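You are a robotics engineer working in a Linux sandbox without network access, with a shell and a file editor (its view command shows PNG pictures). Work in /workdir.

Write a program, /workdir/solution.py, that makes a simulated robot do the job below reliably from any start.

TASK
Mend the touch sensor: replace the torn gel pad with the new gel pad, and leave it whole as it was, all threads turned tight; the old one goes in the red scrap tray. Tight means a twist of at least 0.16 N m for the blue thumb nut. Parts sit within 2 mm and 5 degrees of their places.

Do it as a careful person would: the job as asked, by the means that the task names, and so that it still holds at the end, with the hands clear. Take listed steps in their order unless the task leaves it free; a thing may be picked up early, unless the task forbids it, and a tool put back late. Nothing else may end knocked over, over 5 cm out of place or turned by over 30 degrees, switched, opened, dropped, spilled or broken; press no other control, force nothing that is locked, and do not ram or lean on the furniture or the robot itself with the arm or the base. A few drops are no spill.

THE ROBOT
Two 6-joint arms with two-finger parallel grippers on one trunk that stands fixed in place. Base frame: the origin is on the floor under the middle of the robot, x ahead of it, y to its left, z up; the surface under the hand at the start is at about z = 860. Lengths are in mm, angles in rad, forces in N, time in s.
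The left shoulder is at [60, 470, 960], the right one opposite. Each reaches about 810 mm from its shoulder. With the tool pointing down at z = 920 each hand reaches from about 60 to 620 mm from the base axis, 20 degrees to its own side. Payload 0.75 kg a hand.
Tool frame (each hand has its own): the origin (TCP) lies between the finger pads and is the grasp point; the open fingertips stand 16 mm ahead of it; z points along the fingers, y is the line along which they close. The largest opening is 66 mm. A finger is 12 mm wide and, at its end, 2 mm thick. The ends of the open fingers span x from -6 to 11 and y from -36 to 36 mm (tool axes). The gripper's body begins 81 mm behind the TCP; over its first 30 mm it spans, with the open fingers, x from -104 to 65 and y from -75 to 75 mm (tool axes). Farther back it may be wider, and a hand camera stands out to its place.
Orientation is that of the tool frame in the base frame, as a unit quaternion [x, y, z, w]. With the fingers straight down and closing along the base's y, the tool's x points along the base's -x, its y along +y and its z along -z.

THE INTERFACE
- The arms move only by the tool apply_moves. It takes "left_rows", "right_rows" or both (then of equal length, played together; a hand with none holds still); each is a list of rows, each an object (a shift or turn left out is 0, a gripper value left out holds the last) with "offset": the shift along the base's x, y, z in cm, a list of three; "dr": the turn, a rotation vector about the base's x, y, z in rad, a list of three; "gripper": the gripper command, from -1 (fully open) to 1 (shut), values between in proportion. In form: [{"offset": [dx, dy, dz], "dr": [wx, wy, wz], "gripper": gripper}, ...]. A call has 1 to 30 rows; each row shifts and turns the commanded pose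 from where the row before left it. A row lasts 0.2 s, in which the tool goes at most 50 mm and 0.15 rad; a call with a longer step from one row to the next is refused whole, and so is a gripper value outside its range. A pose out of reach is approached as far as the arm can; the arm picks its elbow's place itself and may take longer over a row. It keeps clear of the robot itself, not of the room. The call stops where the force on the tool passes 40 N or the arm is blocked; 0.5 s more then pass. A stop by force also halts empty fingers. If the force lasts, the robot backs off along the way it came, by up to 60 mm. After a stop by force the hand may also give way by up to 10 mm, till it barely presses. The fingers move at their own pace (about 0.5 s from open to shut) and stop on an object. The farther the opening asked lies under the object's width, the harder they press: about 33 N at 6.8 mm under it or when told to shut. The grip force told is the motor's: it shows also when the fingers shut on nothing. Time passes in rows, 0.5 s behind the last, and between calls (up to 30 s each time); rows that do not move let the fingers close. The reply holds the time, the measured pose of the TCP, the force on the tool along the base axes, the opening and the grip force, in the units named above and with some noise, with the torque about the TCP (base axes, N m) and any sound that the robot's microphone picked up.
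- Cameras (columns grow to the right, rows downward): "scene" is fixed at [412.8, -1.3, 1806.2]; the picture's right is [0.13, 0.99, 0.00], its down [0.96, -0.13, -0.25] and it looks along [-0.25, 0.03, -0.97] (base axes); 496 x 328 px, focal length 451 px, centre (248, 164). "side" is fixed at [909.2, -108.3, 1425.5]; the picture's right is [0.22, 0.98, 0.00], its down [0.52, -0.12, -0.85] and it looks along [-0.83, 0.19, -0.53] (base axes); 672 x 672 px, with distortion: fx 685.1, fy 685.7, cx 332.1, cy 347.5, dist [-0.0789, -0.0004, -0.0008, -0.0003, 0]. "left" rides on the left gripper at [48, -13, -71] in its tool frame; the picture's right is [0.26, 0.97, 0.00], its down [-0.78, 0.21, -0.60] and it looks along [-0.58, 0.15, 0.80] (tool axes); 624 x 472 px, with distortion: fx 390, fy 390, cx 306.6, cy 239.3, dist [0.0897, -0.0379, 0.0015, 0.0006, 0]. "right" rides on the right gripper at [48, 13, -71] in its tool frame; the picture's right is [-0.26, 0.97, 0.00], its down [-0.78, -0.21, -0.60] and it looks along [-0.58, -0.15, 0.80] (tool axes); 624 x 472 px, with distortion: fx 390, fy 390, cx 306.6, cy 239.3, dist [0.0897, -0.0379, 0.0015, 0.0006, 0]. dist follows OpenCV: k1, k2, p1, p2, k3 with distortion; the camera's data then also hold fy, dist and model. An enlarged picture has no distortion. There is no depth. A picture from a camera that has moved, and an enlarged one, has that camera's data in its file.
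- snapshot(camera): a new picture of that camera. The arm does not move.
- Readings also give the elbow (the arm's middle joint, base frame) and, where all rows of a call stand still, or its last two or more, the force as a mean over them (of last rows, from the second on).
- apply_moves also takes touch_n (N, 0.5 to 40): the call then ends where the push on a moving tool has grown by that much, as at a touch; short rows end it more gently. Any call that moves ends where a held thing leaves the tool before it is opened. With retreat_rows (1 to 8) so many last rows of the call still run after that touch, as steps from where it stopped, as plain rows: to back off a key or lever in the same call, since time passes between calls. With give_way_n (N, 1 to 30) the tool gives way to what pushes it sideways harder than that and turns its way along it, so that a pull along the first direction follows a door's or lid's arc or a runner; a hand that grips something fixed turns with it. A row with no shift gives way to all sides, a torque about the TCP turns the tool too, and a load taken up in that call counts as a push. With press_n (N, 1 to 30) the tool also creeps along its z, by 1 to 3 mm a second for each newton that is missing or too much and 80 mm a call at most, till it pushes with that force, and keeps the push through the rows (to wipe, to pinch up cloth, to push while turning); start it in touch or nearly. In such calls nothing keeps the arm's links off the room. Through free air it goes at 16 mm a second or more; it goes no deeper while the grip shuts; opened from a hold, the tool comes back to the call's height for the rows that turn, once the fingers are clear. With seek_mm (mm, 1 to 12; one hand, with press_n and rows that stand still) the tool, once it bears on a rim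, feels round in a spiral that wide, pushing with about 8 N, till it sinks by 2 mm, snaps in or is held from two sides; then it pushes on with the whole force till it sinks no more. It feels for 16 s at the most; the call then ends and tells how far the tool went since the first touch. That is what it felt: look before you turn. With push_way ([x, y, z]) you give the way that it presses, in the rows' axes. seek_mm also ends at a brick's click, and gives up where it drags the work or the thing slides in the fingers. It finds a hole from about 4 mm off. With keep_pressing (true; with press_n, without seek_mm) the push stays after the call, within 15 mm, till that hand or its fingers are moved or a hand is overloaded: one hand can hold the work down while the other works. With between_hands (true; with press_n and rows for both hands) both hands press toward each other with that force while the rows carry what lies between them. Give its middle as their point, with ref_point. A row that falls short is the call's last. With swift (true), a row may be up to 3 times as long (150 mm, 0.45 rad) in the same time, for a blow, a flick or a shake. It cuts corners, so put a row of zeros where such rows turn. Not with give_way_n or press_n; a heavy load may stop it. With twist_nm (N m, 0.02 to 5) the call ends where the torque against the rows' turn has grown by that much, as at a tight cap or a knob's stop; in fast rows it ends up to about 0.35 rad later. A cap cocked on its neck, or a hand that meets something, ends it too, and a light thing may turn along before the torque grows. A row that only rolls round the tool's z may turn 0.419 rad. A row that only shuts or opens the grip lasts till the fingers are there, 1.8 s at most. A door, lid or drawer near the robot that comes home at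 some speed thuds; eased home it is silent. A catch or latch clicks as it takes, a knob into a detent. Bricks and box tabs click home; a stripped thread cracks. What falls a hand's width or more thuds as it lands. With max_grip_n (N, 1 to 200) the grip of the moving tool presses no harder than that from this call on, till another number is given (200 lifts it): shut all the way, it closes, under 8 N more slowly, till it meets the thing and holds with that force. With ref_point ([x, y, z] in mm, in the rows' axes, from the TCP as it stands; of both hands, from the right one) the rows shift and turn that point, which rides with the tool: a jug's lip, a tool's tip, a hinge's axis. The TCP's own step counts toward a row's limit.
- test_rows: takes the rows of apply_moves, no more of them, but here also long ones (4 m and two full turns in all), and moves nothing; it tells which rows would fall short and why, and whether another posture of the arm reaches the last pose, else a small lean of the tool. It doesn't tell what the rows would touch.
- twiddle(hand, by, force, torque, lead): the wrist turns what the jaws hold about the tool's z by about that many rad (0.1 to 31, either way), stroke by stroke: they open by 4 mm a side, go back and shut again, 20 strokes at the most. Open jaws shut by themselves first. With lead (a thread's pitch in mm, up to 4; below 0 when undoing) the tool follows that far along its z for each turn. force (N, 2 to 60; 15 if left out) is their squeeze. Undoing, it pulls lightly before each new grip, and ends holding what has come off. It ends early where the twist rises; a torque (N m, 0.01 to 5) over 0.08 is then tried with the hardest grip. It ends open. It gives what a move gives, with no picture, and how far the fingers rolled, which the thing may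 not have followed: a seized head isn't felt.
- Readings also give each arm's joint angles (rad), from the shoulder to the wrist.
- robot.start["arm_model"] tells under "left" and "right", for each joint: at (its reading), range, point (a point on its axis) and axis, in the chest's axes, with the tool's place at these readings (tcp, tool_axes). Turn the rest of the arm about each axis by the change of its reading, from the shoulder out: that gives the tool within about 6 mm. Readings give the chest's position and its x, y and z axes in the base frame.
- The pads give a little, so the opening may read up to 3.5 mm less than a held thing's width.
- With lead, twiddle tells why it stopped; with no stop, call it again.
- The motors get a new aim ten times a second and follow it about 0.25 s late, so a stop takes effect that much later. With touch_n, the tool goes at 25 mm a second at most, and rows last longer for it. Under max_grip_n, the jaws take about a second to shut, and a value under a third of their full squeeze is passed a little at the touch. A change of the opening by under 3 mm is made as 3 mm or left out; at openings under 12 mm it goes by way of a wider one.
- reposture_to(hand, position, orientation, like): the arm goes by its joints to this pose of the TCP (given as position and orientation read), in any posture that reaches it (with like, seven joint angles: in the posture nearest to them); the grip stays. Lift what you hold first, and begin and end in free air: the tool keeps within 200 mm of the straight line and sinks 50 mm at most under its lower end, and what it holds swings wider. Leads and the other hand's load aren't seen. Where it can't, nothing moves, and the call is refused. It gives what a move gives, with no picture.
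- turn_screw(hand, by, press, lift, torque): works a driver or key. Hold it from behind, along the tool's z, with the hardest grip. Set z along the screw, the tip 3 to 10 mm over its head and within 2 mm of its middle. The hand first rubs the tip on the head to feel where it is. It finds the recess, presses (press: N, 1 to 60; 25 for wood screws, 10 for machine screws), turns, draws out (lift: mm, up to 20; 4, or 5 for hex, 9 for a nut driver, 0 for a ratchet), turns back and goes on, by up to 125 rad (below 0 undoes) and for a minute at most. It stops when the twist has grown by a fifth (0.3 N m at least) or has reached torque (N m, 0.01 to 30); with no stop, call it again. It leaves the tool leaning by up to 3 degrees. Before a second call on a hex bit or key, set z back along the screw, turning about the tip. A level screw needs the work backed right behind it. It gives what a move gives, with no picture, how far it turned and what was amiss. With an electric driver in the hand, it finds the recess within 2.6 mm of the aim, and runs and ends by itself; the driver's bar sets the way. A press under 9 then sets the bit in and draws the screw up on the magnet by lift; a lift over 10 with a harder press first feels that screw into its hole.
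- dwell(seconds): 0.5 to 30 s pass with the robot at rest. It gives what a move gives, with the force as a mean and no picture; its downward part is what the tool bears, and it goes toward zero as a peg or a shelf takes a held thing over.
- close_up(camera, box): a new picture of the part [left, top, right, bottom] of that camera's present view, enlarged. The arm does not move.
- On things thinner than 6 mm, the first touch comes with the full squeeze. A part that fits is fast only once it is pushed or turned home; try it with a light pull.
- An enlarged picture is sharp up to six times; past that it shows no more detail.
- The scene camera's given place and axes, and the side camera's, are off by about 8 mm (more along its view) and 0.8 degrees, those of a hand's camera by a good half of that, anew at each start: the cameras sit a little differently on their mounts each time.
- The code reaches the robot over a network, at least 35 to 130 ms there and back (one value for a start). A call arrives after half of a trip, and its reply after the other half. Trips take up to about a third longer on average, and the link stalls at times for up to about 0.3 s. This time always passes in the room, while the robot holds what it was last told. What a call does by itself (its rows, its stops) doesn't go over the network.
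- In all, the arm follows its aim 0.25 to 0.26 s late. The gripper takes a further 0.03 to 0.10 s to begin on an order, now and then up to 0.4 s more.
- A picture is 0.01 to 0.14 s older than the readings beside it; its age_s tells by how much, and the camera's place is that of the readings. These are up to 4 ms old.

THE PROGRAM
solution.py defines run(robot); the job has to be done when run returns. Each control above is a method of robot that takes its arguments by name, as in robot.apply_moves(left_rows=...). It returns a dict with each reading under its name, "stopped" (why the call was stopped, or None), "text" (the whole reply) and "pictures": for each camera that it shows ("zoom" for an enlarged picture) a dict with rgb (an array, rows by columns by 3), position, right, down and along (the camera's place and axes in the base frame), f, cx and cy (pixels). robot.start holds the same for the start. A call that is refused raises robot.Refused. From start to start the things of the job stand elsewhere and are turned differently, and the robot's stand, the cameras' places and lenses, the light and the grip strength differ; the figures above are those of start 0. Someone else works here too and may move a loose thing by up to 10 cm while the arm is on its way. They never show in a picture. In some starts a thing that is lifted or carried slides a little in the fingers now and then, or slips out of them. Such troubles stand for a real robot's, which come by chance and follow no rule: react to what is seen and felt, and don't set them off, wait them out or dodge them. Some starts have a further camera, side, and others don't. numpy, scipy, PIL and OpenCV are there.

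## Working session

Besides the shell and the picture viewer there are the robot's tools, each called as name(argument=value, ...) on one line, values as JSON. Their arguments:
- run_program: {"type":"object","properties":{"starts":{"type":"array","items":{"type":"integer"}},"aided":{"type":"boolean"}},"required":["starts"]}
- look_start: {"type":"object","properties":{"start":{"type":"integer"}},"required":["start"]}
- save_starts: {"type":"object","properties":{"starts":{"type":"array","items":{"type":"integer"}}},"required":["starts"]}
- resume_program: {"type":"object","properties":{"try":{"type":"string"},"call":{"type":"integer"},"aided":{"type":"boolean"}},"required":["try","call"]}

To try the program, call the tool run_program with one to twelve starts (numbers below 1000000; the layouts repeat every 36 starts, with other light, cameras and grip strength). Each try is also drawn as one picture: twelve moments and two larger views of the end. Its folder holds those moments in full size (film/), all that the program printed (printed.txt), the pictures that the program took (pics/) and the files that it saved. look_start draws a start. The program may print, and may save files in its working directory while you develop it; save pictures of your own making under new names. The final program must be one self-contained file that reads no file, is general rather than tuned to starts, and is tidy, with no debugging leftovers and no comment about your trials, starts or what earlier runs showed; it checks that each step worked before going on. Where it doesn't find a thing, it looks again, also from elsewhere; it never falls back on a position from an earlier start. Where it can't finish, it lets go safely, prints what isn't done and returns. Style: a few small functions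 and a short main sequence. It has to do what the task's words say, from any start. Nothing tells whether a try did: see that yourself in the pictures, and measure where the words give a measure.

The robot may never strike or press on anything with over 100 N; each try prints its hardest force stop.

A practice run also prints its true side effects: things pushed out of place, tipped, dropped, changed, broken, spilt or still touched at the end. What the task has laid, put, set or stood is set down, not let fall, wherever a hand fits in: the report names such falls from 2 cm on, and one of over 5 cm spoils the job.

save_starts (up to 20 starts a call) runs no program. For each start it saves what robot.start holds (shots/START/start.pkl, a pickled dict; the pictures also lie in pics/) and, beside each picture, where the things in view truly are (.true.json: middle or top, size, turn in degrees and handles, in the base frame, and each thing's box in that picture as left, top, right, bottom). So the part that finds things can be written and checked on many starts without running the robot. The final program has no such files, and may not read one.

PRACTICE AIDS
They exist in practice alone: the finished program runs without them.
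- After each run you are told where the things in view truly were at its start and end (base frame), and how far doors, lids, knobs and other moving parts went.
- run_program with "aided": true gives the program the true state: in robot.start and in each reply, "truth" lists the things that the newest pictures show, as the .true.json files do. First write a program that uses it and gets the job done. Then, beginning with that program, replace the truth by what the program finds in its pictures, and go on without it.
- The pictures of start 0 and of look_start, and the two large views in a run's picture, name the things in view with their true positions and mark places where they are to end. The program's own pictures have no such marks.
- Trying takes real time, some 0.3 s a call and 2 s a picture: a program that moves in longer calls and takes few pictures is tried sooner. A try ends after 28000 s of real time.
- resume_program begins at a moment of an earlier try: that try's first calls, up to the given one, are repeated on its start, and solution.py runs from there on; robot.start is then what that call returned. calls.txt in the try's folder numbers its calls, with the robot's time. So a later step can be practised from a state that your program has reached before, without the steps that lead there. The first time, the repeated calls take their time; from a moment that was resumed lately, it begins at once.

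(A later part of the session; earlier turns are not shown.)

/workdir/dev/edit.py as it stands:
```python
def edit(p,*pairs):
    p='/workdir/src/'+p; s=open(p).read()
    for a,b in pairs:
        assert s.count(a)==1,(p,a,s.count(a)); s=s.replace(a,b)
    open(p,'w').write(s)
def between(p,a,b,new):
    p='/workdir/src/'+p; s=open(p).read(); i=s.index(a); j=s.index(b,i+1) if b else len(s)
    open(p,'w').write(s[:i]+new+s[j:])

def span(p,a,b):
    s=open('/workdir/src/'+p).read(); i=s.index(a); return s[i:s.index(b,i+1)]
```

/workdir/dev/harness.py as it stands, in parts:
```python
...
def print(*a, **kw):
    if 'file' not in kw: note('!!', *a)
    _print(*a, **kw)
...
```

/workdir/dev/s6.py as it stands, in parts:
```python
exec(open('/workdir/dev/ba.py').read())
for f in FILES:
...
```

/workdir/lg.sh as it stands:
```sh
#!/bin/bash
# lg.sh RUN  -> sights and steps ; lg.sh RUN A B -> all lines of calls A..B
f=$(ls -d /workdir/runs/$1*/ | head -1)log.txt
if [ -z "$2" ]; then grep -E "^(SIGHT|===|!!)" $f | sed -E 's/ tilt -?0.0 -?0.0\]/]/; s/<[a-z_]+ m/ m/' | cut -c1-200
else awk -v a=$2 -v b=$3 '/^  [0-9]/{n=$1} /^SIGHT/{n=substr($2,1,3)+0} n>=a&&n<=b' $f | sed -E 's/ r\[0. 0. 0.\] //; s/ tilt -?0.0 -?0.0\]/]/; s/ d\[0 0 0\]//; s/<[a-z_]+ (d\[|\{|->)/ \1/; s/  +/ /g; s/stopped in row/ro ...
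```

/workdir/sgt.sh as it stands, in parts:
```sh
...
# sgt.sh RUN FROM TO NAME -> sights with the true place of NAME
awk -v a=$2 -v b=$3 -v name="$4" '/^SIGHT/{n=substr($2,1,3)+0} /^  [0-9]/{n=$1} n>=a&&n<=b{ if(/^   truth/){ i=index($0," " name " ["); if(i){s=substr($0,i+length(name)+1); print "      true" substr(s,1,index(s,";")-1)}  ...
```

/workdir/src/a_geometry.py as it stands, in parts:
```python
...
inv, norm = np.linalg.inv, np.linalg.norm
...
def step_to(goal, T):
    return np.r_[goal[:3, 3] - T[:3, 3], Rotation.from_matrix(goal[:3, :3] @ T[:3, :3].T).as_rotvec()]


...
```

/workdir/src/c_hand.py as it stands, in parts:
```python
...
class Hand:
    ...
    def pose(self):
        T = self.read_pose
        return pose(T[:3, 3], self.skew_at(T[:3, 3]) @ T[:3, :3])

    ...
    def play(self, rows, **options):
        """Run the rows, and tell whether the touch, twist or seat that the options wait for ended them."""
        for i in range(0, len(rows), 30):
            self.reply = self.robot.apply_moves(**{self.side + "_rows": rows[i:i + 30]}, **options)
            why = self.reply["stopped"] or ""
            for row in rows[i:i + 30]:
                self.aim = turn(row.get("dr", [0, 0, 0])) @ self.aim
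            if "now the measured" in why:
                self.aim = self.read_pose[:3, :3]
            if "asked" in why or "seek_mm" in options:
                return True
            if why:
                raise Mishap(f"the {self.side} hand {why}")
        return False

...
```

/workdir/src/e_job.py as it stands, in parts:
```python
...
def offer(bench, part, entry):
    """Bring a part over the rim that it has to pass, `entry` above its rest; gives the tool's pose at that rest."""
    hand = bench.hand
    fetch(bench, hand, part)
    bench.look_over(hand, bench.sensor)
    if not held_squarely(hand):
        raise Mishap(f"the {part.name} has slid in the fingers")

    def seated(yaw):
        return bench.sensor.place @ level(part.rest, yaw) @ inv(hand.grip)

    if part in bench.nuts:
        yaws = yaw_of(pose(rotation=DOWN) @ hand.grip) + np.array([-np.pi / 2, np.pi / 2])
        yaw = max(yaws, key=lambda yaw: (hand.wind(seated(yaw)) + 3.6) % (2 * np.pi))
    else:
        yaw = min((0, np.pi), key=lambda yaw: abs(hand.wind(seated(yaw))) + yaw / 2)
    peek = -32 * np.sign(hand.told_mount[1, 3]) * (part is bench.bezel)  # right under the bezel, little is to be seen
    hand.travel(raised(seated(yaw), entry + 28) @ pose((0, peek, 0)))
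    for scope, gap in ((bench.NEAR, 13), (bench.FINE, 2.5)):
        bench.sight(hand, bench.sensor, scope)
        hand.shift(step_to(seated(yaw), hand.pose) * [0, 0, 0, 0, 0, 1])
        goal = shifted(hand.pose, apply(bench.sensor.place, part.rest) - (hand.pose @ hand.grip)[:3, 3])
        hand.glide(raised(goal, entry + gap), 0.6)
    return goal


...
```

View /workdir/t.png

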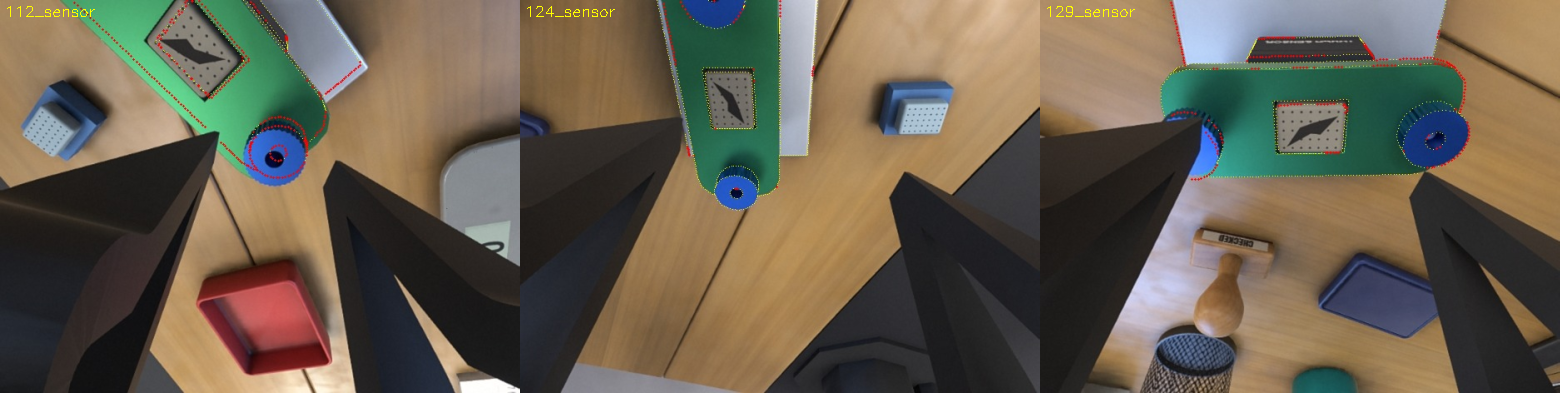

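```bash
cd /workdir && ./lg.sh 037_start184 56 108 260 | grep -E "roll<|move<|^!!" | sed -E 's/ f\[[^]]*\] tz[-0-9.]+//; s/d\[[^]]*\] //' | cut -c1-200; grep -E "^  (106|107|9[0-9]) " runs/037_start184/log.txt | grep -E "stroke|shut" | cut -c1-400
```

```text
 56 t86 l roll<stroke r[ 5.4 -9.9 288.3] -> p[396.2 61.3 82.5] z[-2.7 3. ] q1.84 w0.0 g24.3 row 12 the held thing left the tool; the commanded pose is now the measured one
!! Trouble: the left hand row 12 the held thing left the tool; the commanded pose is now the measured one
 62 t93 l roll<travel r[ -1.8 2. -38.6] -> p[397.7 59.5 121.3] z[-3.3 2.5] q1.17 w66.0 g0.0 
 63 t94 l move<travel r[-1. -2. 0.9] -> p[372.6 100.8 124. ] z[-2.1 2.3] q1.17 w66.0 g0.0 
 66 t98 l roll<grip_nut r[ -2.7 7.3 -211.1] -> p[372. 102.7 133.8] z[-1. 4.] q-2.50 w34.9 g0.0 
 67 t100 l move<grip_nut r[-0.3 0.6 1.4] -> p[416.8 70.2 118.1] z[-1.1 3.7] q-2.52 w34.9 g0.1 
 74 t108 l roll<stroke r[ 6.8 -8.6 287.6] -> p[412.7 57.6 79.3] z[-0.6 1.5] q2.51 w19.8 g32.6 
 77 t114 l roll<grip_nut r[ -6.8 8.7 -288.5] -> p[417.3 62.3 100. ] z[-2.2 4.8] q-2.52 w34.8 g0.0 
 78 t115 l move<grip_nut r[ 0.1 -0.7 0.3] -> p[414.8 59.4 98.7] z[-2. 4.8] q-2.51 w34.8 g0.0 
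 85 t124 l roll<stroke r[ 3.4 -9.4 288.2] -> p[414.5 60. 82.6] z[-0.8 3. ] q2.51 w21.1 g32.7 
 88 t129 l roll<grip_nut r[ -3.3 9.2 -288.2] -> p[418.2 61. 109.7] z[-1.7 5.1] q-2.52 w35.1 g0.0 
 89 t130 l move<grip_nut r[ 0.3 0.1 -0.2] -> p[416.7 59.3 110.2] z[-1.7 5. ] q-2.52 w35.1 g0.1 
 96 t139 l roll<stroke r[ 3.4 -10.7 288.4] -> p[417. 59.2 85.4] z[-1. 3.1] q2.51 w19.8 g33.2 
 99 t144 l roll<grip_nut r[ -3.6 10.8 -288.1] -> p[417.4 63.6 119.1] z[-3.1 3.9] q-0.91 w34.8 g0.1 
 100 t144 l move<grip_nut r[-0.1 0.1 0. ] -> p[417.3 62. 109.7] z[-3.6 4.6] q-0.91 w34.8 g0.1 
 107 t152 l roll<stroke r[ 2.9 -6.9 196.2] -> p[415.3 59.2 83.7] z[-0.9 2.6] q2.51 w19.8 g32.8 
  95 t135 l jaws<shut_on<grip_nut d[0 0 0] r[0. 0. 0.] {'max_grip_n': 200} -> p[417.8  59.4  82.4] z[-1.4  4.8] q-2.52 f[  8.9 -11.    1.3] tz-0.01 w20.2 g33.0 
  96 t139 l roll<stroke<undo d[0. 0. 0.] r[  3.4 -10.7 288.4]  -> p[417.   59.2  85.4] z[-1.   3.1] q2.51 f[-4.4  4.2 -9.4] tz-0.04 w19.8 g33.2 
  106 t150 l jaws<shut_on<grip_nut d[0 0 0] r[0. 0. 0.] {'max_grip_n': 200} -> p[418.5  63.7  82.2] z[-3.3  4.4] q-0.91 f[ 8.5 -9.3  1.5] tz0.03 w20.4 g33.3 
  107 t152 l roll<stroke<undo d[0. 0. 0.] r[  2.9  -6.9 196.2]  -> p[415.3  59.2  83.7] z[-0.9  2.6] q2.51 f[-0.7 -2.4 -0.7] tz-0.02 w19.8 g32.8 
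```

```bash
cd /workdir && grep -E "^ *(98|99|100)\b" runs/037_start184/calls.txt | cut -c1-600; grep -E "^  (97|98|99|100) " runs/037_start184/log.txt | cut -c1-330; cat > /tmp/v7.py <<'EOF'
import re,glob,numpy as np
for f in sorted(glob.glob('runs/0[23]*/log.txt')):
    q={}
    for l in open(f):
        m=re.match(r'\s+(\d+) t\d+ ([lr]) (\S+) d\[[^]]*\] r\[([^]]*)\](.*?)-> p\[([^]]*)\].*? q(\S+) (.*)',l)
        if not m: continue
        h=m[2]; now=float(m[7]); r=np.array(m[4].split(),float)
        if h in q and m[3].startswith('roll') and 'stopped in' not in m[8]:
            want=np.radians(np.linalg.norm(r)); got=abs(now-q[h])
            if abs(want-got)>0.25: print(f[5:-8],m[1],m[3],round(want,2),round(got,2),'from',q[h],'to',now,m[6])
        q[h]=now
EOF
python3 /tmp/v7.py | head -30
```

```text
98 140.8 s apply_moves
99 143.5 s apply_moves
100 144.5 s apply_moves
  97 t140 l jaws<grip_nut<undo d[0 0 0] r[0. 0. 0.]  -> p[417.1  60.4  86.8] z[-0.9  3.4] q2.52 f[-2.1  2.2 -2.4] tz-0.03 w34.8 g0.0 
  98 t141 l back_off<grip_nut<undo d[ 0.   0.  27.9] r[0. 0. 0.]  -> p[419.1  58.8 125.1] z[0.1 2.4] q2.51 f[-5.3  4.5 -1.4] tz-0.04 w34.8 g0.0 
  99 t144 l roll<grip_nut<undo d[0. 0. 0.] r[  -3.6   10.8 -288.1]  -> p[417.4  63.6 119.1] z[-3.1  3.9] q-0.91 f[-2.3  2.2  1.2] tz-0.01 w34.8 g0.1 
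  100 t144 l move<grip_nut<undo d[ 0.9 -5.5 -1.4] r[-0.1  0.1  0. ]  -> p[417.3  62.  109.7] z[-3.6  4.6] q-0.91 f[ 2.6 -3.2 -1.2] tz0.01 w34.8 g0.1 
026_start92 316 roll<travel<set_down 0.66 0.28 from -0.3 to -0.02  400.7 -250.3  107.5
026_start92 323 roll<travel<set_down 0.81 0.4 from -0.16 to 0.24  398.2 -254.2  106.8
026_start92 330 roll<travel<set_down 1.18 0.1 from 0.21 to 0.31  398.2 -254.5  125.8
026_start92 337 roll<travel<set_down 1.28 0.06 from 0.31 to 0.25  395.9 -255.4  121. 
037_start184 99 roll<grip_nut<undo 5.03 3.42 from 2.51 to -0.91 417.4  63.6 119.1
```

```bash
cd /workdir && cat > /tmp/e4.py <<'EOF'
import sys; sys.path.insert(0,'/workdir/dev')
from edit import *
edit('c_hand.py',('''            if "now the measured" in why:
''','''            if "now the measured" in why or norm(step_to(self.read_pose, pose(rotation=self.aim))[3:]) > 0.4:
'''))
edit('e_job.py',('((bench.NEAR, 13), (bench.FINE, 2.5))','((bench.NEAR, 13), (bench.FINE, 4))'))
EOF
python3 /tmp/e4.py; for s in 180 182 183 185 186 188 192 200; do echo "== $s"; grep -E -B2 "^!! Trouble" runs/037_start$s/log.txt | grep -vE "^--|cpu" | sed -E 's/ r\[0. 0. 0.\]//; s/stopped in row/row/; s/  +/ /g; s/ moved .*skew[^]]*\]//; s/; the commanded.*//; s/ f\[[^]]*\] tz[-0-9.]+//; s/ \((left|right) hand\)//; s/ tilt -?0.0 -?0.0//' | cut -c1-165; done
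```

```text
== 180
 365 t476 l feel_in<fit<attempt d[0. 0. 0.] {'press_n': 8, 'seek_mm': 3} -> p[330. 64.2 65. ] z[3.3 3.9] q-0.97 w28.9 g33.1 the left tool went since the first touch:
 366 t478 l touch_down<fit<attempt d[ 0. 0. -24.1] {'touch_n': 5} -> p[329.3 63.9 64.6] z[3.5 3.7] q-0.97 w28.9 g32.8 row 4: the force on the tool changed by as much
!! Trouble: the new pad does not go in
== 182
 374 t489 l take<fetch<offer d[ 0. 0. 35.] -> p[353. 316.5 28.5] z[-0.2 2.7] q0.07 w43.3 g33.2 
 375 t490 l move<rise<travel d[ 0. 0. 102.5] r[0.5 1.1 0.5] -> p[354.5 316.4 70.4] z[-0.4 3. ] q0.07 w0.0 g24.1 row 3: the held thing left the tool
!! Trouble: the left hand row 3: the held thing left the tool
== 183
 412 t540 l move<travel<reach_round d[ 0.2 -0.8 -105.7] -> p[324.1 239.7 27.2] z[1.7 0.3] q-0.01 w35.0 g0.1 
SIGHT 413_nut reach_round<take<fetch m [0.0] [325.4 238.4 -6.2 yaw -42.9]
!! Trouble: the nut is not where it was
SIGHT 471_sensor check_seat<check_seat<start_nut m [0.69] [413.3 113.0 -0.8 yaw 55.6]
SIGHT 471_seat nut m 0.25 0.95 off [0.7 0.6 5.9] tilt [0.4 0.1]
!! Trouble: the nut does not sit in its place
== 185
 380 t480 l move<travel<reach_round d[ 1. 0.2 -103.6] -> p[385.8 406.5 28.2] z[-1.2 -1.6] q-0.05 w56.8 g0.1 
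SIGHT 381_bezel reach_round<take<fetch m [0.11] [387.2 405.6 -0.6 yaw -11.8]
!! Trouble: the bezel is not where it was
== 186
 491 t665 r move<travel<look_over d[-33.6 158.6 3.9] r[ 0.1 -2.8 -10.6] -> p[ 349.5 -127.8 142.8] z[-4.1 -0.3] q0.50 w19.8 g33.2 
SIGHT 492_sensor look_over<offer<start_nut m [0.93, 0.74] [360.2 -84.7 0.3 yaw 109.0] grip [-3.8 -0.2 20. ] tilt [3.2 0.8]
!! Trouble: the nut has slid in the fingers
== 188
 456 t622 r back_off<start_nut<screw_on d[ 0. 0. 29.] -> p[ 393.1 -134.8 95.3] z[-1.6 -2.9] q2.83 w19.7 g0.0 
 457 t623 r jaws<shut_on<start_nut d[0 0 0] {'max_grip_n': 200} -> p[ 393.5 -134.5 96.4] z[-1.7 -2.8] q2.83 w0.0 g23.8 row 1: the held thing left the tool
!! Trouble: the right hand row 1: the held thing left the tool
 481 t652 r take<fetch<offer d[ 0. 0. 35.] -> p[ 393. -128. 106.1] z[-2.8 -4.1] q-0.24 w20.2 g33.0 
 482 t654 r move<rise<travel d[ 0. 0. 24.9] r[-2.5 2.9 0.4] -> p[ 397.5 -129. 143.8] z[-4.3 -5.8] q-0.24 w0.0 g26.0 row 3: the held thing left the tool
!! Trouble: the right hand row 3: the held thing left the tool
 508 t687 r move<travel<look_over d[-28. 29.6 3.9] r[ 0.4 -2.3 5.6] -> p[ 380.2 -129.3 125.9] z[-1.5 -4.1] q0.19 w19.7 g33.1 
SIGHT 509_sensor look_over<offer<start_nut m [0.58, 0.16] [376.6 -84.5 0.4 yaw 127.2] grip [ 0.1 -0.3 25.7] tilt [-12.5 0.7]
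!! Trouble: the sensor is not where it was
SIGHT 516_sensor look_over<hunt<recover m [1.0, 0.19, 0.32] [376.6 -84.5 0.4 yaw 127.2] grip [ 5.6 0.3 23.7] tilt [-33.9 -0.8]
 517 t698 r roll<travel<aside d[0. 0. 0.] r[ 4.3 0.5 -144.3] -> p[373.5 -43.2 135.8] z[ 1.1 -0.5] q-0.18 w0.0 g25.6 row 7: the held thing left the tool
!! Trouble: the right hand row 7: the held thing left the tool
== 192
 246 t316 l take<stow<attempt d[ 0. 0. 35.] -> p[445.6 156.2 92.2] z[-0. -0.3] q-0.93 w43.3 g32.8 
 247 t318 l move<rise<travel d[ 0. 0. 38.8] r[1. 1.7 0.2] -> p[446.8 154.6 140.3] z[-0.8 0.2] q-0.93 w0.0 g26.2 row 3: the held thing left the tool
!! Trouble: the left hand row 3: the held thing left the tool
 433 t553 l back_off<start_nut<screw_on d[ 0. 0. 29.] -> p[434.5 114.5 92.3] z[-0.3 -1. ] q-2.85 w20.7 g3.5 
 434 t554 l jaws<shut_on<start_nut d[0 0 0] {'max_grip_n': 200} -> p[441.7 121.3 93.8] z[ 0.1 -0.7] q-2.85 w0.0 g25.9 row 1: the held thing left the tool
!! Trouble: the left hand row 1: the held thing left the tool
== 200
 466 t632 l move<travel<look_over d[ 57.2 163.5 -5.5] r[ 1.8 0.6 20.5] -> p[414.5 261.7 129.6] z[-0.8 -1.6] q-1.58 w65.9 g0.0 
SIGHT 467_nut look_over<reach_round<take m [0.2, 0.89] [401.6 240.5 -0.0 yaw -30.1]
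!! Trouble: the nut is not where it was
```

```bash
cd /workdir && f() { ./lg.sh $1 $2 $3 260 | grep -vE "glide|cpu|jaws<open_up|open_up<" | sed -E 's/ tz[-0-9.]+//; s/ moved .*skew[^]]*\]//; s/; the commanded.*//; s/the force on the tool changed.*//; s/ (left|right) tool went since the first touch//' | cut -c1-175; }; f 037_start188 452 510; echo; f 037_start183 462 482; echo; f 037_start192 429 445
```

```text
 452 t598 r touch_down<start_nut d[ 0. 0. -21.6]{'touch_n': 5} -> p[ 399.7 -119.4 84. ] z[ 0.5 -3.9] q0.18 f[-3.3 -3.7 -1.7] w19.8 g33.1 row 4 
 453 t616 r feel_in<start_nut d[0. 0. 0.]{'press_n': 8, 'seek_mm': 3} -> p[ 395.4 -125.8 83.6] z[ 1. -3.] q0.16 f[ 8.6 10.7 9. ] w19.7 g33.3 the: [-4.6, -6.4, -0.2]
 454 t619 r roll<stroke d[ 0. 0. -5.] r[ 1. -6.8 -153.7] -> p[ 397. -124.2 83.4] z[ 0.6 -0.3] q2.82 f[11.3 12.6 11.2] w19.7 g33.6 
 455 t621 r jaws<shut_on<start_nut{'max_grip_n': 2} -> p[ 394.6 -130.3 78. ] z[-0.2 -1.5] q2.83 f[1.5 2.7 2.4] w20.6 g2.9 
 456 t622 r back_off<start_nut d[ 0. 0. 29.] -> p[ 393.1 -134.8 95.3] z[-1.6 -2.9] q2.83 f[-1.7 -1.3 -1.8] w19.7 g0.0 
 457 t623 r jaws<shut_on<start_nut{'max_grip_n': 200} -> p[ 393.5 -134.5 96.4] z[-1.7 -2.8] q2.83 f[-0.7 -1.5 -1.7] w0.0 g23.8 row 1 the held thing left the tool
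!! Trouble: the right hand row 1 the held thing left the tool
 463 t632 r roll<travel d[0. 0. 0.] r[ 6. 10.1 208.7] -> p[ 395.2 -134.3 133.2] z[-2.8 -4.7] q-0.81 f[-3.3 -3.8 -0.3] w65.9 g0.0 
 464 t633 r move<travel d[ -1.6 -25.4 1.8] r[ 1.1 -1.7 -2.5] -> p[ 394. -156.8 126.3] z[-2.1 -4.4] q-0.81 f[5.2 5.2 0.4] w65.9 g0.2 
SIGHT 465_nut look_over<hunt<recover m [0.32, 0.39, 0.47, 0.45, 0.5, 0.3, 1.0, 0.78, 1.0] [396.2 -128.8 80.6 yaw -86.9]
 466 t638 r jaws<reach_round -> p[ 393.7 -157.2 126.2] z[-2.1 -4.4] q-0.81 f[6.3 5.8 1.9] w65.9 g0.0 
 467 t639 r roll<travel d[0. 0. 0.] r[ -0.1 -2.6 -90.7] -> p[ 394.1 -157.7 126.3] z[-2.8 -2.9] q0.76 f[4.6 4.4 0.2] w65.9 g0.0 
 468 t640 r move<travel d[-22.9 27.5 8.7] r[0.1 0. 3.8] -> p[ 369.6 -131.4 136.8] z[-2.2 -2.7] q0.78 f[-1.8 -2.1 -2. ] w65.9 g0.1 
SIGHT 469_nut look_over<reach_round<take m [1.0] [395.8 -126.9 80.2 yaw -90.8]
 470 t642 r jaws<reach_round -> p[ 369.5 -131. 138.1] z[-2.3 -2.6] q0.78 f[-0.5 -1.3 -2.4] w35.0 g0.1 
 471 t643 r roll<travel d[0. 0. 0.] r[-0.1 1.7 58.2] -> p[ 370.3 -132.8 142.1] z[-1.7 -3.2] q-0.23 f[-2.5 -3.3 -2.6] w35.0 g0.1 
 472 t644 r move<travel d[ 25.5 5.9 -17.1] r[ 0. 0. -2.1] -> p[ 395.1 -126.7 127.4] z[-1.6 -3.3] q-0.23 f[-4.4 -4.8 -1.3] w35.0 g0.0 
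 473 t645 r move<travel d[ 0.7 -0.2 -20.2] -> p[ 396.2 -125.3 110.7] z[-1.2 -2.9] q-0.23 f[0.9 0.4 2.2] w35.0 g0.0 
SIGHT 474_nut reach_round<take<fetch m [0.91] [396.3 -128.3 79.8 yaw -93.9]
 479 t649 r reach_round<take d[0. 0. 2.] -> p[ 396.4 -128.2 85.5] z[-1.3 -2.8] q-0.23 f[-0.2 0.1 1.4] w35.0 g0.0 
 480 t650 r jaws<shut_on<reach_round{'max_grip_n': 200} -> p[ 396.1 -128. 85.4] z[-1.3 -2.8] q-0.23 f[-0.9 -0.6 2.7] w19.8 g32.8 
 481 t652 r take<fetch d[ 0. 0. 35.] -> p[ 393. -128. 106.1] z[-2.8 -4.1] q-0.24 f[ -6.4 -3.7 -15.5] w20.2 g33.0 
 482 t654 r move<rise d[ 0. 0. 24.9] r[-2.5 2.9 0.4] -> p[ 397.5 -129. 143.8] z[-4.3 -5.8] q-0.24 f[ 0.4 -0.8 1.2] w0.0 g26.0 row 3 the held thing left the tool
!! Trouble: the right hand row 3 the held thing left the tool
 488 t662 r move<travel d[ -2.1 -27.5 -47.7] r[ 5.2 -2.2 30.4] -> p[ 398.3 -152.4 124.6] z[-1.1 -2. ] q-0.81 f[4.8 5.4 1.7] w65.6 g0.1 
SIGHT 489_nut look_over<hunt<recover m [0.34, 0.39, 0.43, 0.39, 0.36, 0.42, 0.99, 0.47] [407.6 -159.0 79.6 yaw 54.6]
 490 t667 r jaws<reach_round -> p[ 398.1 -152.7 125.1] z[-1.1 -2. ] q-0.81 f[4.2 3.6 0.8] w65.6 g0.0 
 491 t669 r roll<travel d[0. 0. 0.] r[ -0.1 -3.6 -126.6] -> p[ 397.1 -154.8 131.4] z[-0.4 -3.6] q1.41 f[-2.5 -1.9 -1.3] w65.6 g0.0 
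 492 t670 r move<travel d[-9.9 10.3 3.6] r[ 0. -0.1 1.3] -> p[ 387.4 -144.2 133.2] z[-0.1 -3.4] q1.42 f[-0.7 -2.3 -2.6] w65.6 g0.1 
SIGHT 493_nut look_over<reach_round<take m [1.0] [406.7 -157.2 80.0 yaw 50.5]
 494 t671 r jaws<reach_round -> p[ 387.5 -144.3 135.6] z[-0.2 -3.6] q1.42 f[-4.2 -2.9 -1.6] w34.6 g0.1 
 495 t673 r roll<travel d[0. 0. 0.] r[ -0.1 4.4 149.7] -> p[ 386.2 -143.4 128.2] z[-1.7 -1.9] q-1.20 f[ 0.1 -0.1 -2.7] w34.6 g0.0 
 496 t674 r move<travel d[ 20.5 -13.8 -3.2] r[ 0.1 -0.1 -3.9] -> p[ 407. -160.7 132.8] z[-1.2 -1.3] q-1.20 f[-3.4 -2.8 -1.8] w34.6 g0.1 
 497 t675 r move<travel d[ -0.3 3.5 -25.8] -> p[ 408.2 -156.1 112.7] z[-0.5 -0.8] q-1.19 f[0.6 0. 0.9] w34.6 g0.1 
SIGHT 498_nut reach_round<take<fetch m [1.0] [407.1 -159.3 79.5 yaw 47.2]
 503 t680 r reach_round<take d[0. 0. 2.] -> p[ 406.8 -159.4 84.4] z[-0.5 -0.8] q-1.19 f[-1.9 -1.1 -0.2] w34.6 g0.1 
 504 t681 r jaws<shut_on<reach_round{'max_grip_n': 200} -> p[ 406.3 -159.3 84.5] z[-0.7 -0.9] q-1.20 f[-1.7 -0.7 4.4] w19.7 g32.9 
 505 t683 r take<fetch d[ 0. 0. 35.] -> p[ 401.9 -158. 104.2] z[-2.4 -1.9] q-1.20 f[ -4.5 -2.4 -13.8] w19.8 g32.5 
 506 t684 r move<rise d[ 0. 0. 26.8] r[-0.3 2.4 0.6] -> p[ 406.7 -161.9 132. ] z[-4.6 -3. ] q-1.21 f[ -4.9 -4. -17.6] w19.8 g32.7 
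 507 t686 r roll<travel d[0. 0. 0.] r[ -3.4 -2.6 -79.4] -> p[ 405.8 -157.1 131.1] z[-3.4 -3.2] q0.17 f[ -0.6 0.2 -14.7] w19.7 g33.2 
 508 t687 r move<travel d[-28. 29.6 3.9] r[ 0.4 -2.3 5.6] -> p[ 380.2 -129.3 125.9] z[-1.5 -4.1] q0.19 f[ 7. 6.5 -7.7] w19.7 g33.1 
SIGHT 509_sensor look_over<offer<start_nut m [0.58, 0.16] [376.6 -84.5 0.4 yaw 127.2] grip [ 0.1 -0.3 25.7] tilt [-12.5 0.7]
!! Trouble: the sensor is not where it was

 463 t600 l touch_down<start_nut d[ 0. 0. -22.2]{'touch_n': 5} -> p[402.1 75.3 83.3] z[-0. 2.6] q0.37 f[-3.9 5.1 -6. ] w19.8 g32.7 row 3 
 464 t615 l feel_in<start_nut d[0. 0. 0.]{'press_n': 8, 'seek_mm': 3} -> p[392.2 79.1 83.5] z[0.1 2. ] q0.36 f[-2.8 0. -1.8] w19.8 g33.3 the: [-9.8, 4.1, 0.1]
 465 t619 l roll<stroke d[ 0. 0. -5.] r[ -0.9 1. -184. ] -> p[391. 80.8 82.3] z[-1.8 -0.9] q-2.87 f[-8.2 4.8 3.9] w19.8 g32.9 
 466 t620 l jaws<shut_on<start_nut{'max_grip_n': 2} -> p[391.1 80.8 82.1] z[-2. -0.8] q-2.88 f[-4.6 1.7 4.1] w20.5 g5.2 
 467 t622 l back_off<start_nut d[ 0. 0. 29.] -> p[399. 86.8 100.1] z[-2.3 -0.2] q-2.88 f[ 1.1 -0.7 0.3] w9.6 g0.0 row 3 the held thing left the tool
SIGHT 471_sensor check_seat<check_seat<start_nut m [0.69] [413.3 113.0 -0.8 yaw 55.6]
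SIGHT 471_seat nut m 0.25 0.95 off [0.7 0.6 5.9] tilt [0.4 0.1]
!! Trouble: the nut does not sit in its place
 474 t630 l roll<travel d[0. 0. 0.] r[ 7.3 0.5 181.3] -> p[399.6 84.7 138. ] z[-3.8 1.7] q0.29 f[-3.1 2.3 -1.6] w66.0 g0.1 
 475 t632 l move<travel d[-31.4 7.8 -3. ] r[-0.4 -2.4 -3. ] -> p[370.2 91.8 125.2] z[-2.2 2.1] q0.29 f[ 5.4 -7.5 1.6] w66.0 g0.0 
SIGHT 476_nut look_over<hunt<recover m [0.96, 0.37, 0.43, 0.45, 0.47, 0.3, 0.96, 0.81, 0.95] [389.0 77.5 77.9 yaw 55.6]
 477 t638 l jaws<reach_round -> p[369.9 92.1 126. ] z[-2.1 2.1] q0.29 f[ 4.2 -5.2 0.7] w66.0 g0.1 
 478 t639 l roll<travel d[0. 0. 0.] r[-0.1 0.7 72.7] -> p[369. 91.4 124.7] z[-2.5 0.6] q1.54 f[ 5.8 -8.1 1.7] w66.0 g0.0 
 479 t641 l move<travel d[-64.9 71.4 10.3] r[ 0. 0. -1.] -> p[306. 162. 141.8] z[-2.3 0.4] q1.54 f[ 4.4 -5.2 1.3] w66.0 g0.0 
SIGHT 480_nut look_over<reach_round<take m [0.97] [325.2 177.3 -6.1 yaw -48.1]
 481 t642 l jaws<reach_round -> p[305.9 162.1 141.8] z[-2.3 0.6] q1.54 f[ 2.8 -3.5 0.4] w35.0 g0.0 
 482 t644 l move<travel d[ 19.3 15.2 -120.9] r[0. 0. 4.4] -> p[322.1 178.9 29.7] z[-1.4 -0.5] q1.54 f[ 0.4 -0.2 1.9] w35.0 g0.1 

 429 t530 l touch_down<start_nut d[ 0. 0. -21.6]{'touch_n': 5} -> p[439.3 112.9 85.3] z[1.5 0.8] q0.72 f[ 3.9 -4.1 5.2] w19.9 g33.3 row 5 
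 430 t547 l feel_in<start_nut d[0. 0. 0.]{'press_n': 8, 'seek_mm': 3} -> p[435.7 113.4 84.5] z[ 2.4 -0.8] q0.71 f[-3.3 0.2 13. ] w19.9 g33.1 the: [-3.8, 0.4, -1.1]
 431 t551 l roll<stroke d[ 0. 0. -5.] r[ 7.2 -3.8 -203.7] -> p[436.7 113.7 83.7] z[ 1.5 -2.6] q-2.84 f[-6.5 3.4 13.5] w19.9 g33.2 
 432 t552 l jaws<shut_on<start_nut{'max_grip_n': 2} -> p[436.3 113.7 75. ] z[ 0.7 -2. ] q-2.85 f[-2.4 -0.6 4.8] w20.7 g3.2 
 433 t553 l back_off<start_nut d[ 0. 0. 29.] -> p[434.5 114.5 92.3] z[-0.3 -1. ] q-2.85 f[-7.1 3.7 -5. ] w20.7 g3.5 
 434 t554 l jaws<shut_on<start_nut{'max_grip_n': 200} -> p[441.7 121.3 93.8] z[ 0.1 -0.7] q-2.85 f[ 2.9 -2.1 1.6] w0.0 g25.9 row 1 the held thing left the tool
!! Trouble: the left hand row 1 the held thing left the tool
 440 t561 l roll<travel d[0. 0. 0.] r[ -0.2 1.4 113.4] -> p[443.1 120.6 131.8] z[-0.2 1.2] q-0.86 f[-6.8 5.9 -2.8] w65.9 g0.1 
 441 t562 l move<travel d[-1.5 25.7 3.2] r[-1.5 -2.8 1.8] -> p[443.1 143.9 124. ] z[1.4 0.6] q-0.86 f[ 6.7 -5.3 1. ] w65.9 g0.0 
SIGHT 442_nut look_over<hunt<recover m [0.46, 0.35, 0.42, 0.51, 0.41, 0.32, 0.98, 0.75, 0.99] [439.0 114.7 79.9 yaw 86.9]
 443 t568 l jaws<reach_round -> p[442.6 144.2 124.8] z[1.5 0.6] q-0.86 f[ 5.7 -4.8 1.4] w65.9 g0.0 
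 444 t570 l move<travel d[-83. 45.4 10.2] r[ 0.1 -0.1 -4.6] -> p[360.2 189. 140.6] z[2.1 0.1] q-0.88 f[ 5.5 -4.5 1. ] w65.9 g0.2 
SIGHT 445_nut look_over<reach_round<take m [0.87] [356.5 162.7 -1.7 yaw -4.7]
```

```bash
cd /workdir && wc -l src/* && cat src/c_hand.py
```

```text
  197 src/a_geometry.py
  149 src/b_view.py
  184 src/c_hand.py
  234 src/d_bench.py
  457 src/e_job.py
 1221 total


# ---------------------------------------------------------------- the hands

class Hand:
    """One arm. Its poses are the readings, with the skew that its camera finds taken out of the orientation."""
    SPAN, WRIST, CLEAR = 578.0, 200.0, TABLE + TIP + 125

    def __init__(self, robot, side):
        self.robot, self.side, self.reply = robot, side, robot.start
        model = robot.start["arm_model"][side]
        self.shoulder = np.add(model["point"][1], robot.start["chest position"])
        self.roll_sense = -np.sign(np.dot(model["axis"][6], model["tool_axes"][2]))
        self.skew, self.aim = np.eye(3), DOWN
        self.told_mount, self.mount = inv(self.pose) @ camera_place(robot.start["pictures"][side]), None
        self.held, self.grip = None, None

    def reading(self, name):
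        return np.array(self.reply[f"{self.side}_{name}"], float)

    def outward(self, position):
        """The turn about the upright that points the base's x from the shoulder to a position."""
        return turn([0, 0, np.arctan2(position[1] - self.shoulder[1], position[0] - self.shoulder[0])])

    def skew_at(self, position):
        return self.outward(position) @ self.skew @ self.outward(position).T

    @property
    def read_pose(self):
        return pose(self.reading("position"), Rotation.from_quat(self.reading("orientation")).as_matrix())

    @property
    def pose(self):
        T = self.read_pose
        return pose(T[:3, 3], self.skew_at(T[:3, 3]) @ T[:3, :3])

    @property
    def opening(self):
        return float(self.reading("gripper_width"))

    @property
    def wound(self):
        return self.roll_sense * self.reading("joint angles")[6]

    def wind(self, T):
        """The wrist's roll at a tool pose."""
        return yaw_of(pose(rotation=self.outward(T[:3, 3]).T @ T[:3, :3] @ DOWN))

    def distance(self, T):
        return norm(T[:2, 3] - self.shoulder[:2])

    def leaning(self, T, pivot=None):
        """T, leant outward about a pivot as far as it takes to reach it with ease."""
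        pivot = (T if pivot is None else pivot)[:3, 3]
        leans = Rotation.from_rotvec(np.outer(np.arange(0, -0.8, -0.02), self.outward(pivot)[:, 1]))
        wrists = pivot + leans.apply(apply(T, [0, 0, -self.WRIST]) - pivot)
        lean = leans[np.argmin(norm(wrists - self.shoulder, axis=1).clip(min=self.SPAN))].as_matrix()
        return pose(pivot + lean @ (T[:3, 3] - pivot), lean @ T[:3, :3])

    def play(self, rows, **options):
        """Run the rows, and tell whether the touch, twist or seat that the options wait for ended them."""
        for i in range(0, len(rows), 30):
            self.reply = self.robot.apply_moves(**{self.side + "_rows": rows[i:i + 30]}, **options)
            why = self.reply["stopped"] or ""
            for row in rows[i:i + 30]:
                self.aim = turn(row.get("dr", [0, 0, 0])) @ self.aim
            if "now the measured" in why or norm(step_to(self.read_pose, pose(rotation=self.aim))[3:]) > 0.4:
                self.aim = self.read_pose[:3, :3]
            if "asked" in why or "seek_mm" in options:
                return True
            if why:
                raise Mishap(f"the {self.side} hand {why}")
        return False

    def shift(self, step, pace=35.0, swing=0.13, rest=0, **options):
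        step = np.r_[step, 0, 0, 0][:6]
        count = int(max(norm(step[:3]) / pace, norm(step[3:]) / swing)) + 1
        unit = np.repeat([0.1, 0.001], 3)
        parts = np.diff(np.round(np.linspace(0, step, count + 1) / unit) * unit, axis=0)
        rows = [{"offset": list(part[:3] / 10), "dr": list(part[3:])} for part in parts]
        return self.play(rows + [{"offset": [0, 0, 0]}] * rest, **options)

    def move(self, goal, pace=35.0):
        goal = pose(goal[:3, 3], self.skew_at(goal[:3, 3]).T @ goal[:3, :3])
        self.shift(step_to(goal, pose(self.reading("position"), self.aim)), pace, rest=1)

    def upright(self, position, wind):
        return pose(position, self.outward(position) @ turn([0, 0, wind]) @ DOWN)

    def roll(self, goal, swing=0.41, step=(0, 0, 0), **options):
        """Turn the wrist to this roll, which grows anticlockwise as seen from above."""
        return self.shift(np.r_[step, (self.wound - goal) * self.aim[:, 2]], swing=swing, **options)

    def back_off(self, height):
        """Lift the tool to this height at least; the joints' friction swallows part of each lift."""
        for _ in range(3):
            if self.pose[2, 3] < height:
                self.shift([0, 0, height + 12 - self.pose[2, 3]], 10)

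    def rise(self):
        if self.pose[2, 3] < self.CLEAR - 12:
            self.move(self.leaning(raised(self.pose, self.CLEAR + 6 - self.pose[2, 3])), 20)

    def travel(self, goal):
        """Go to a pose, above everything on the table unless it is close by."""
        if apart(goal, self.pose) > 25 or abs(self.wind(goal) - self.wound) > 0.4:
            self.rise()
            if abs(self.wind(goal) - self.wound) > 0.6:
                self.roll(self.wind(goal))
            if goal[2, 3] < self.CLEAR - 12:
                self.move(self.leaning(raised(goal, self.CLEAR - goal[2, 3])))
        self.move(self.leaning(goal), 25)

    def aside(self):
        goal = pose(self.shoulder + [200, 0, 170], DOWN)
        if apart(goal, self.pose) > 25:
            self.travel(goal)

    def glide(self, goal, within=1.0):
        """Come down on a position, mending on the way the sideways miss that the joints' friction leaves."""
        spare = self.pose[2, 3] - goal[2, 3] + 30
        for _ in range(12):
            miss = goal[:3, 3] - self.pose[:3, 3]
            if miss[2] > -1.5 and (norm(miss[:2]) < within or miss[2] > 2):
                break
            sag = 2 * max(0, -miss @ self.outward(goal[:3, 3])[:, 0])  # an inward step makes the arm sink
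            drop = np.clip(-miss[2] - sag, 0, max(4, -miss[2] / 2))
            spare -= drop
            if spare < 0:
                raise Mishap(f"something is in the way of the {self.side} hand")
            self.shift(np.r_[0.7 * miss[:2], -drop], 8)

    def touch_down(self, goal):
        """Lower the tool till it touches, and tell how far above the goal it stays."""
        gap = self.pose[2, 3] - goal[2, 3]
        for _ in range(4):
            self.shift([0, 0, -gap - 18], 3, touch_n=5)
            before, gap = gap, self.pose[2, 3] - goal[2, 3]
            if gap < 2 or gap > before - 0.5:
                break
        return gap

    def feel_in(self):
        """Press lightly, and feel round for the hole or the stud that the held part goes on."""
        self.shift([0, 0, 0], press_n=8, seek_mm=3)

    def jaws(self, opening, **options):
        self.play([{"gripper": 1 - min(opening, 66) / 33}], **options)

    def shut_on(self, thing, force=200):
        self.jaws(0, max_grip_n=force)
        if not self.feels(thing):
            raise Mishap(f"the fingers missed the {thing.name}")

    def feels(self, thing):
        return any(-4.5 < self.opening - width < 2.5 for _, width in thing.grips)

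    def view(self):
        """A picture from the hand's camera, whose place on the hand is found once from the fingers' outline."""
        picture = self.robot.snapshot(camera=self.side)["pictures"][self.side]
        if self.mount is None:
            shifts = grid(*[np.arange(-9, 9.1, 1.2)] * 2, np.arange(-18, 18.1, 2)) @ self.told_mount[:3, :3].T
            view = View(picture, self.told_mount)
            T, _ = view.locate(fingers(self.opening), [pose()], shifts, np.repeat([8, 0.006], 3), (8, 5, 3, 2))
            self.mount = inv(T) @ self.told_mount
        tool = camera_place(picture) @ inv(self.told_mount)
        view = View(picture, pose(tool[:3, 3], self.skew_at(tool[:3, 3]) @ tool[:3, :3]) @ self.mount)
        view.tool = view.place @ inv(self.mount)
        view.cover(fingers(self.opening), view.tool)
        return view

    def look_round(self):
        """Views of the table all round the hand's own side."""
        for angle in np.sign(self.shoulder[1]) * np.array([-1.1, -0.6, 0]):
            self.travel(level(self.shoulder, angle) @ pose((260, 0, 150), DOWN))
            yield self.view()

    def straighten(self, view, T):
        """A thing that stands level was seen at T: learn the skew from its tilt, and give its level pose."""
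        here, fix = view.tool[:3, 3], turn(np.cross(T[:3, 2], [0, 0, 1]))
        self.skew = self.outward(here).T @ fix @ self.outward(here) @ self.skew
        swing = pose(here - fix @ here, fix)
        view.place = swing @ view.place
        return level((swing @ T)[:3, 3], yaw_of(T))
```

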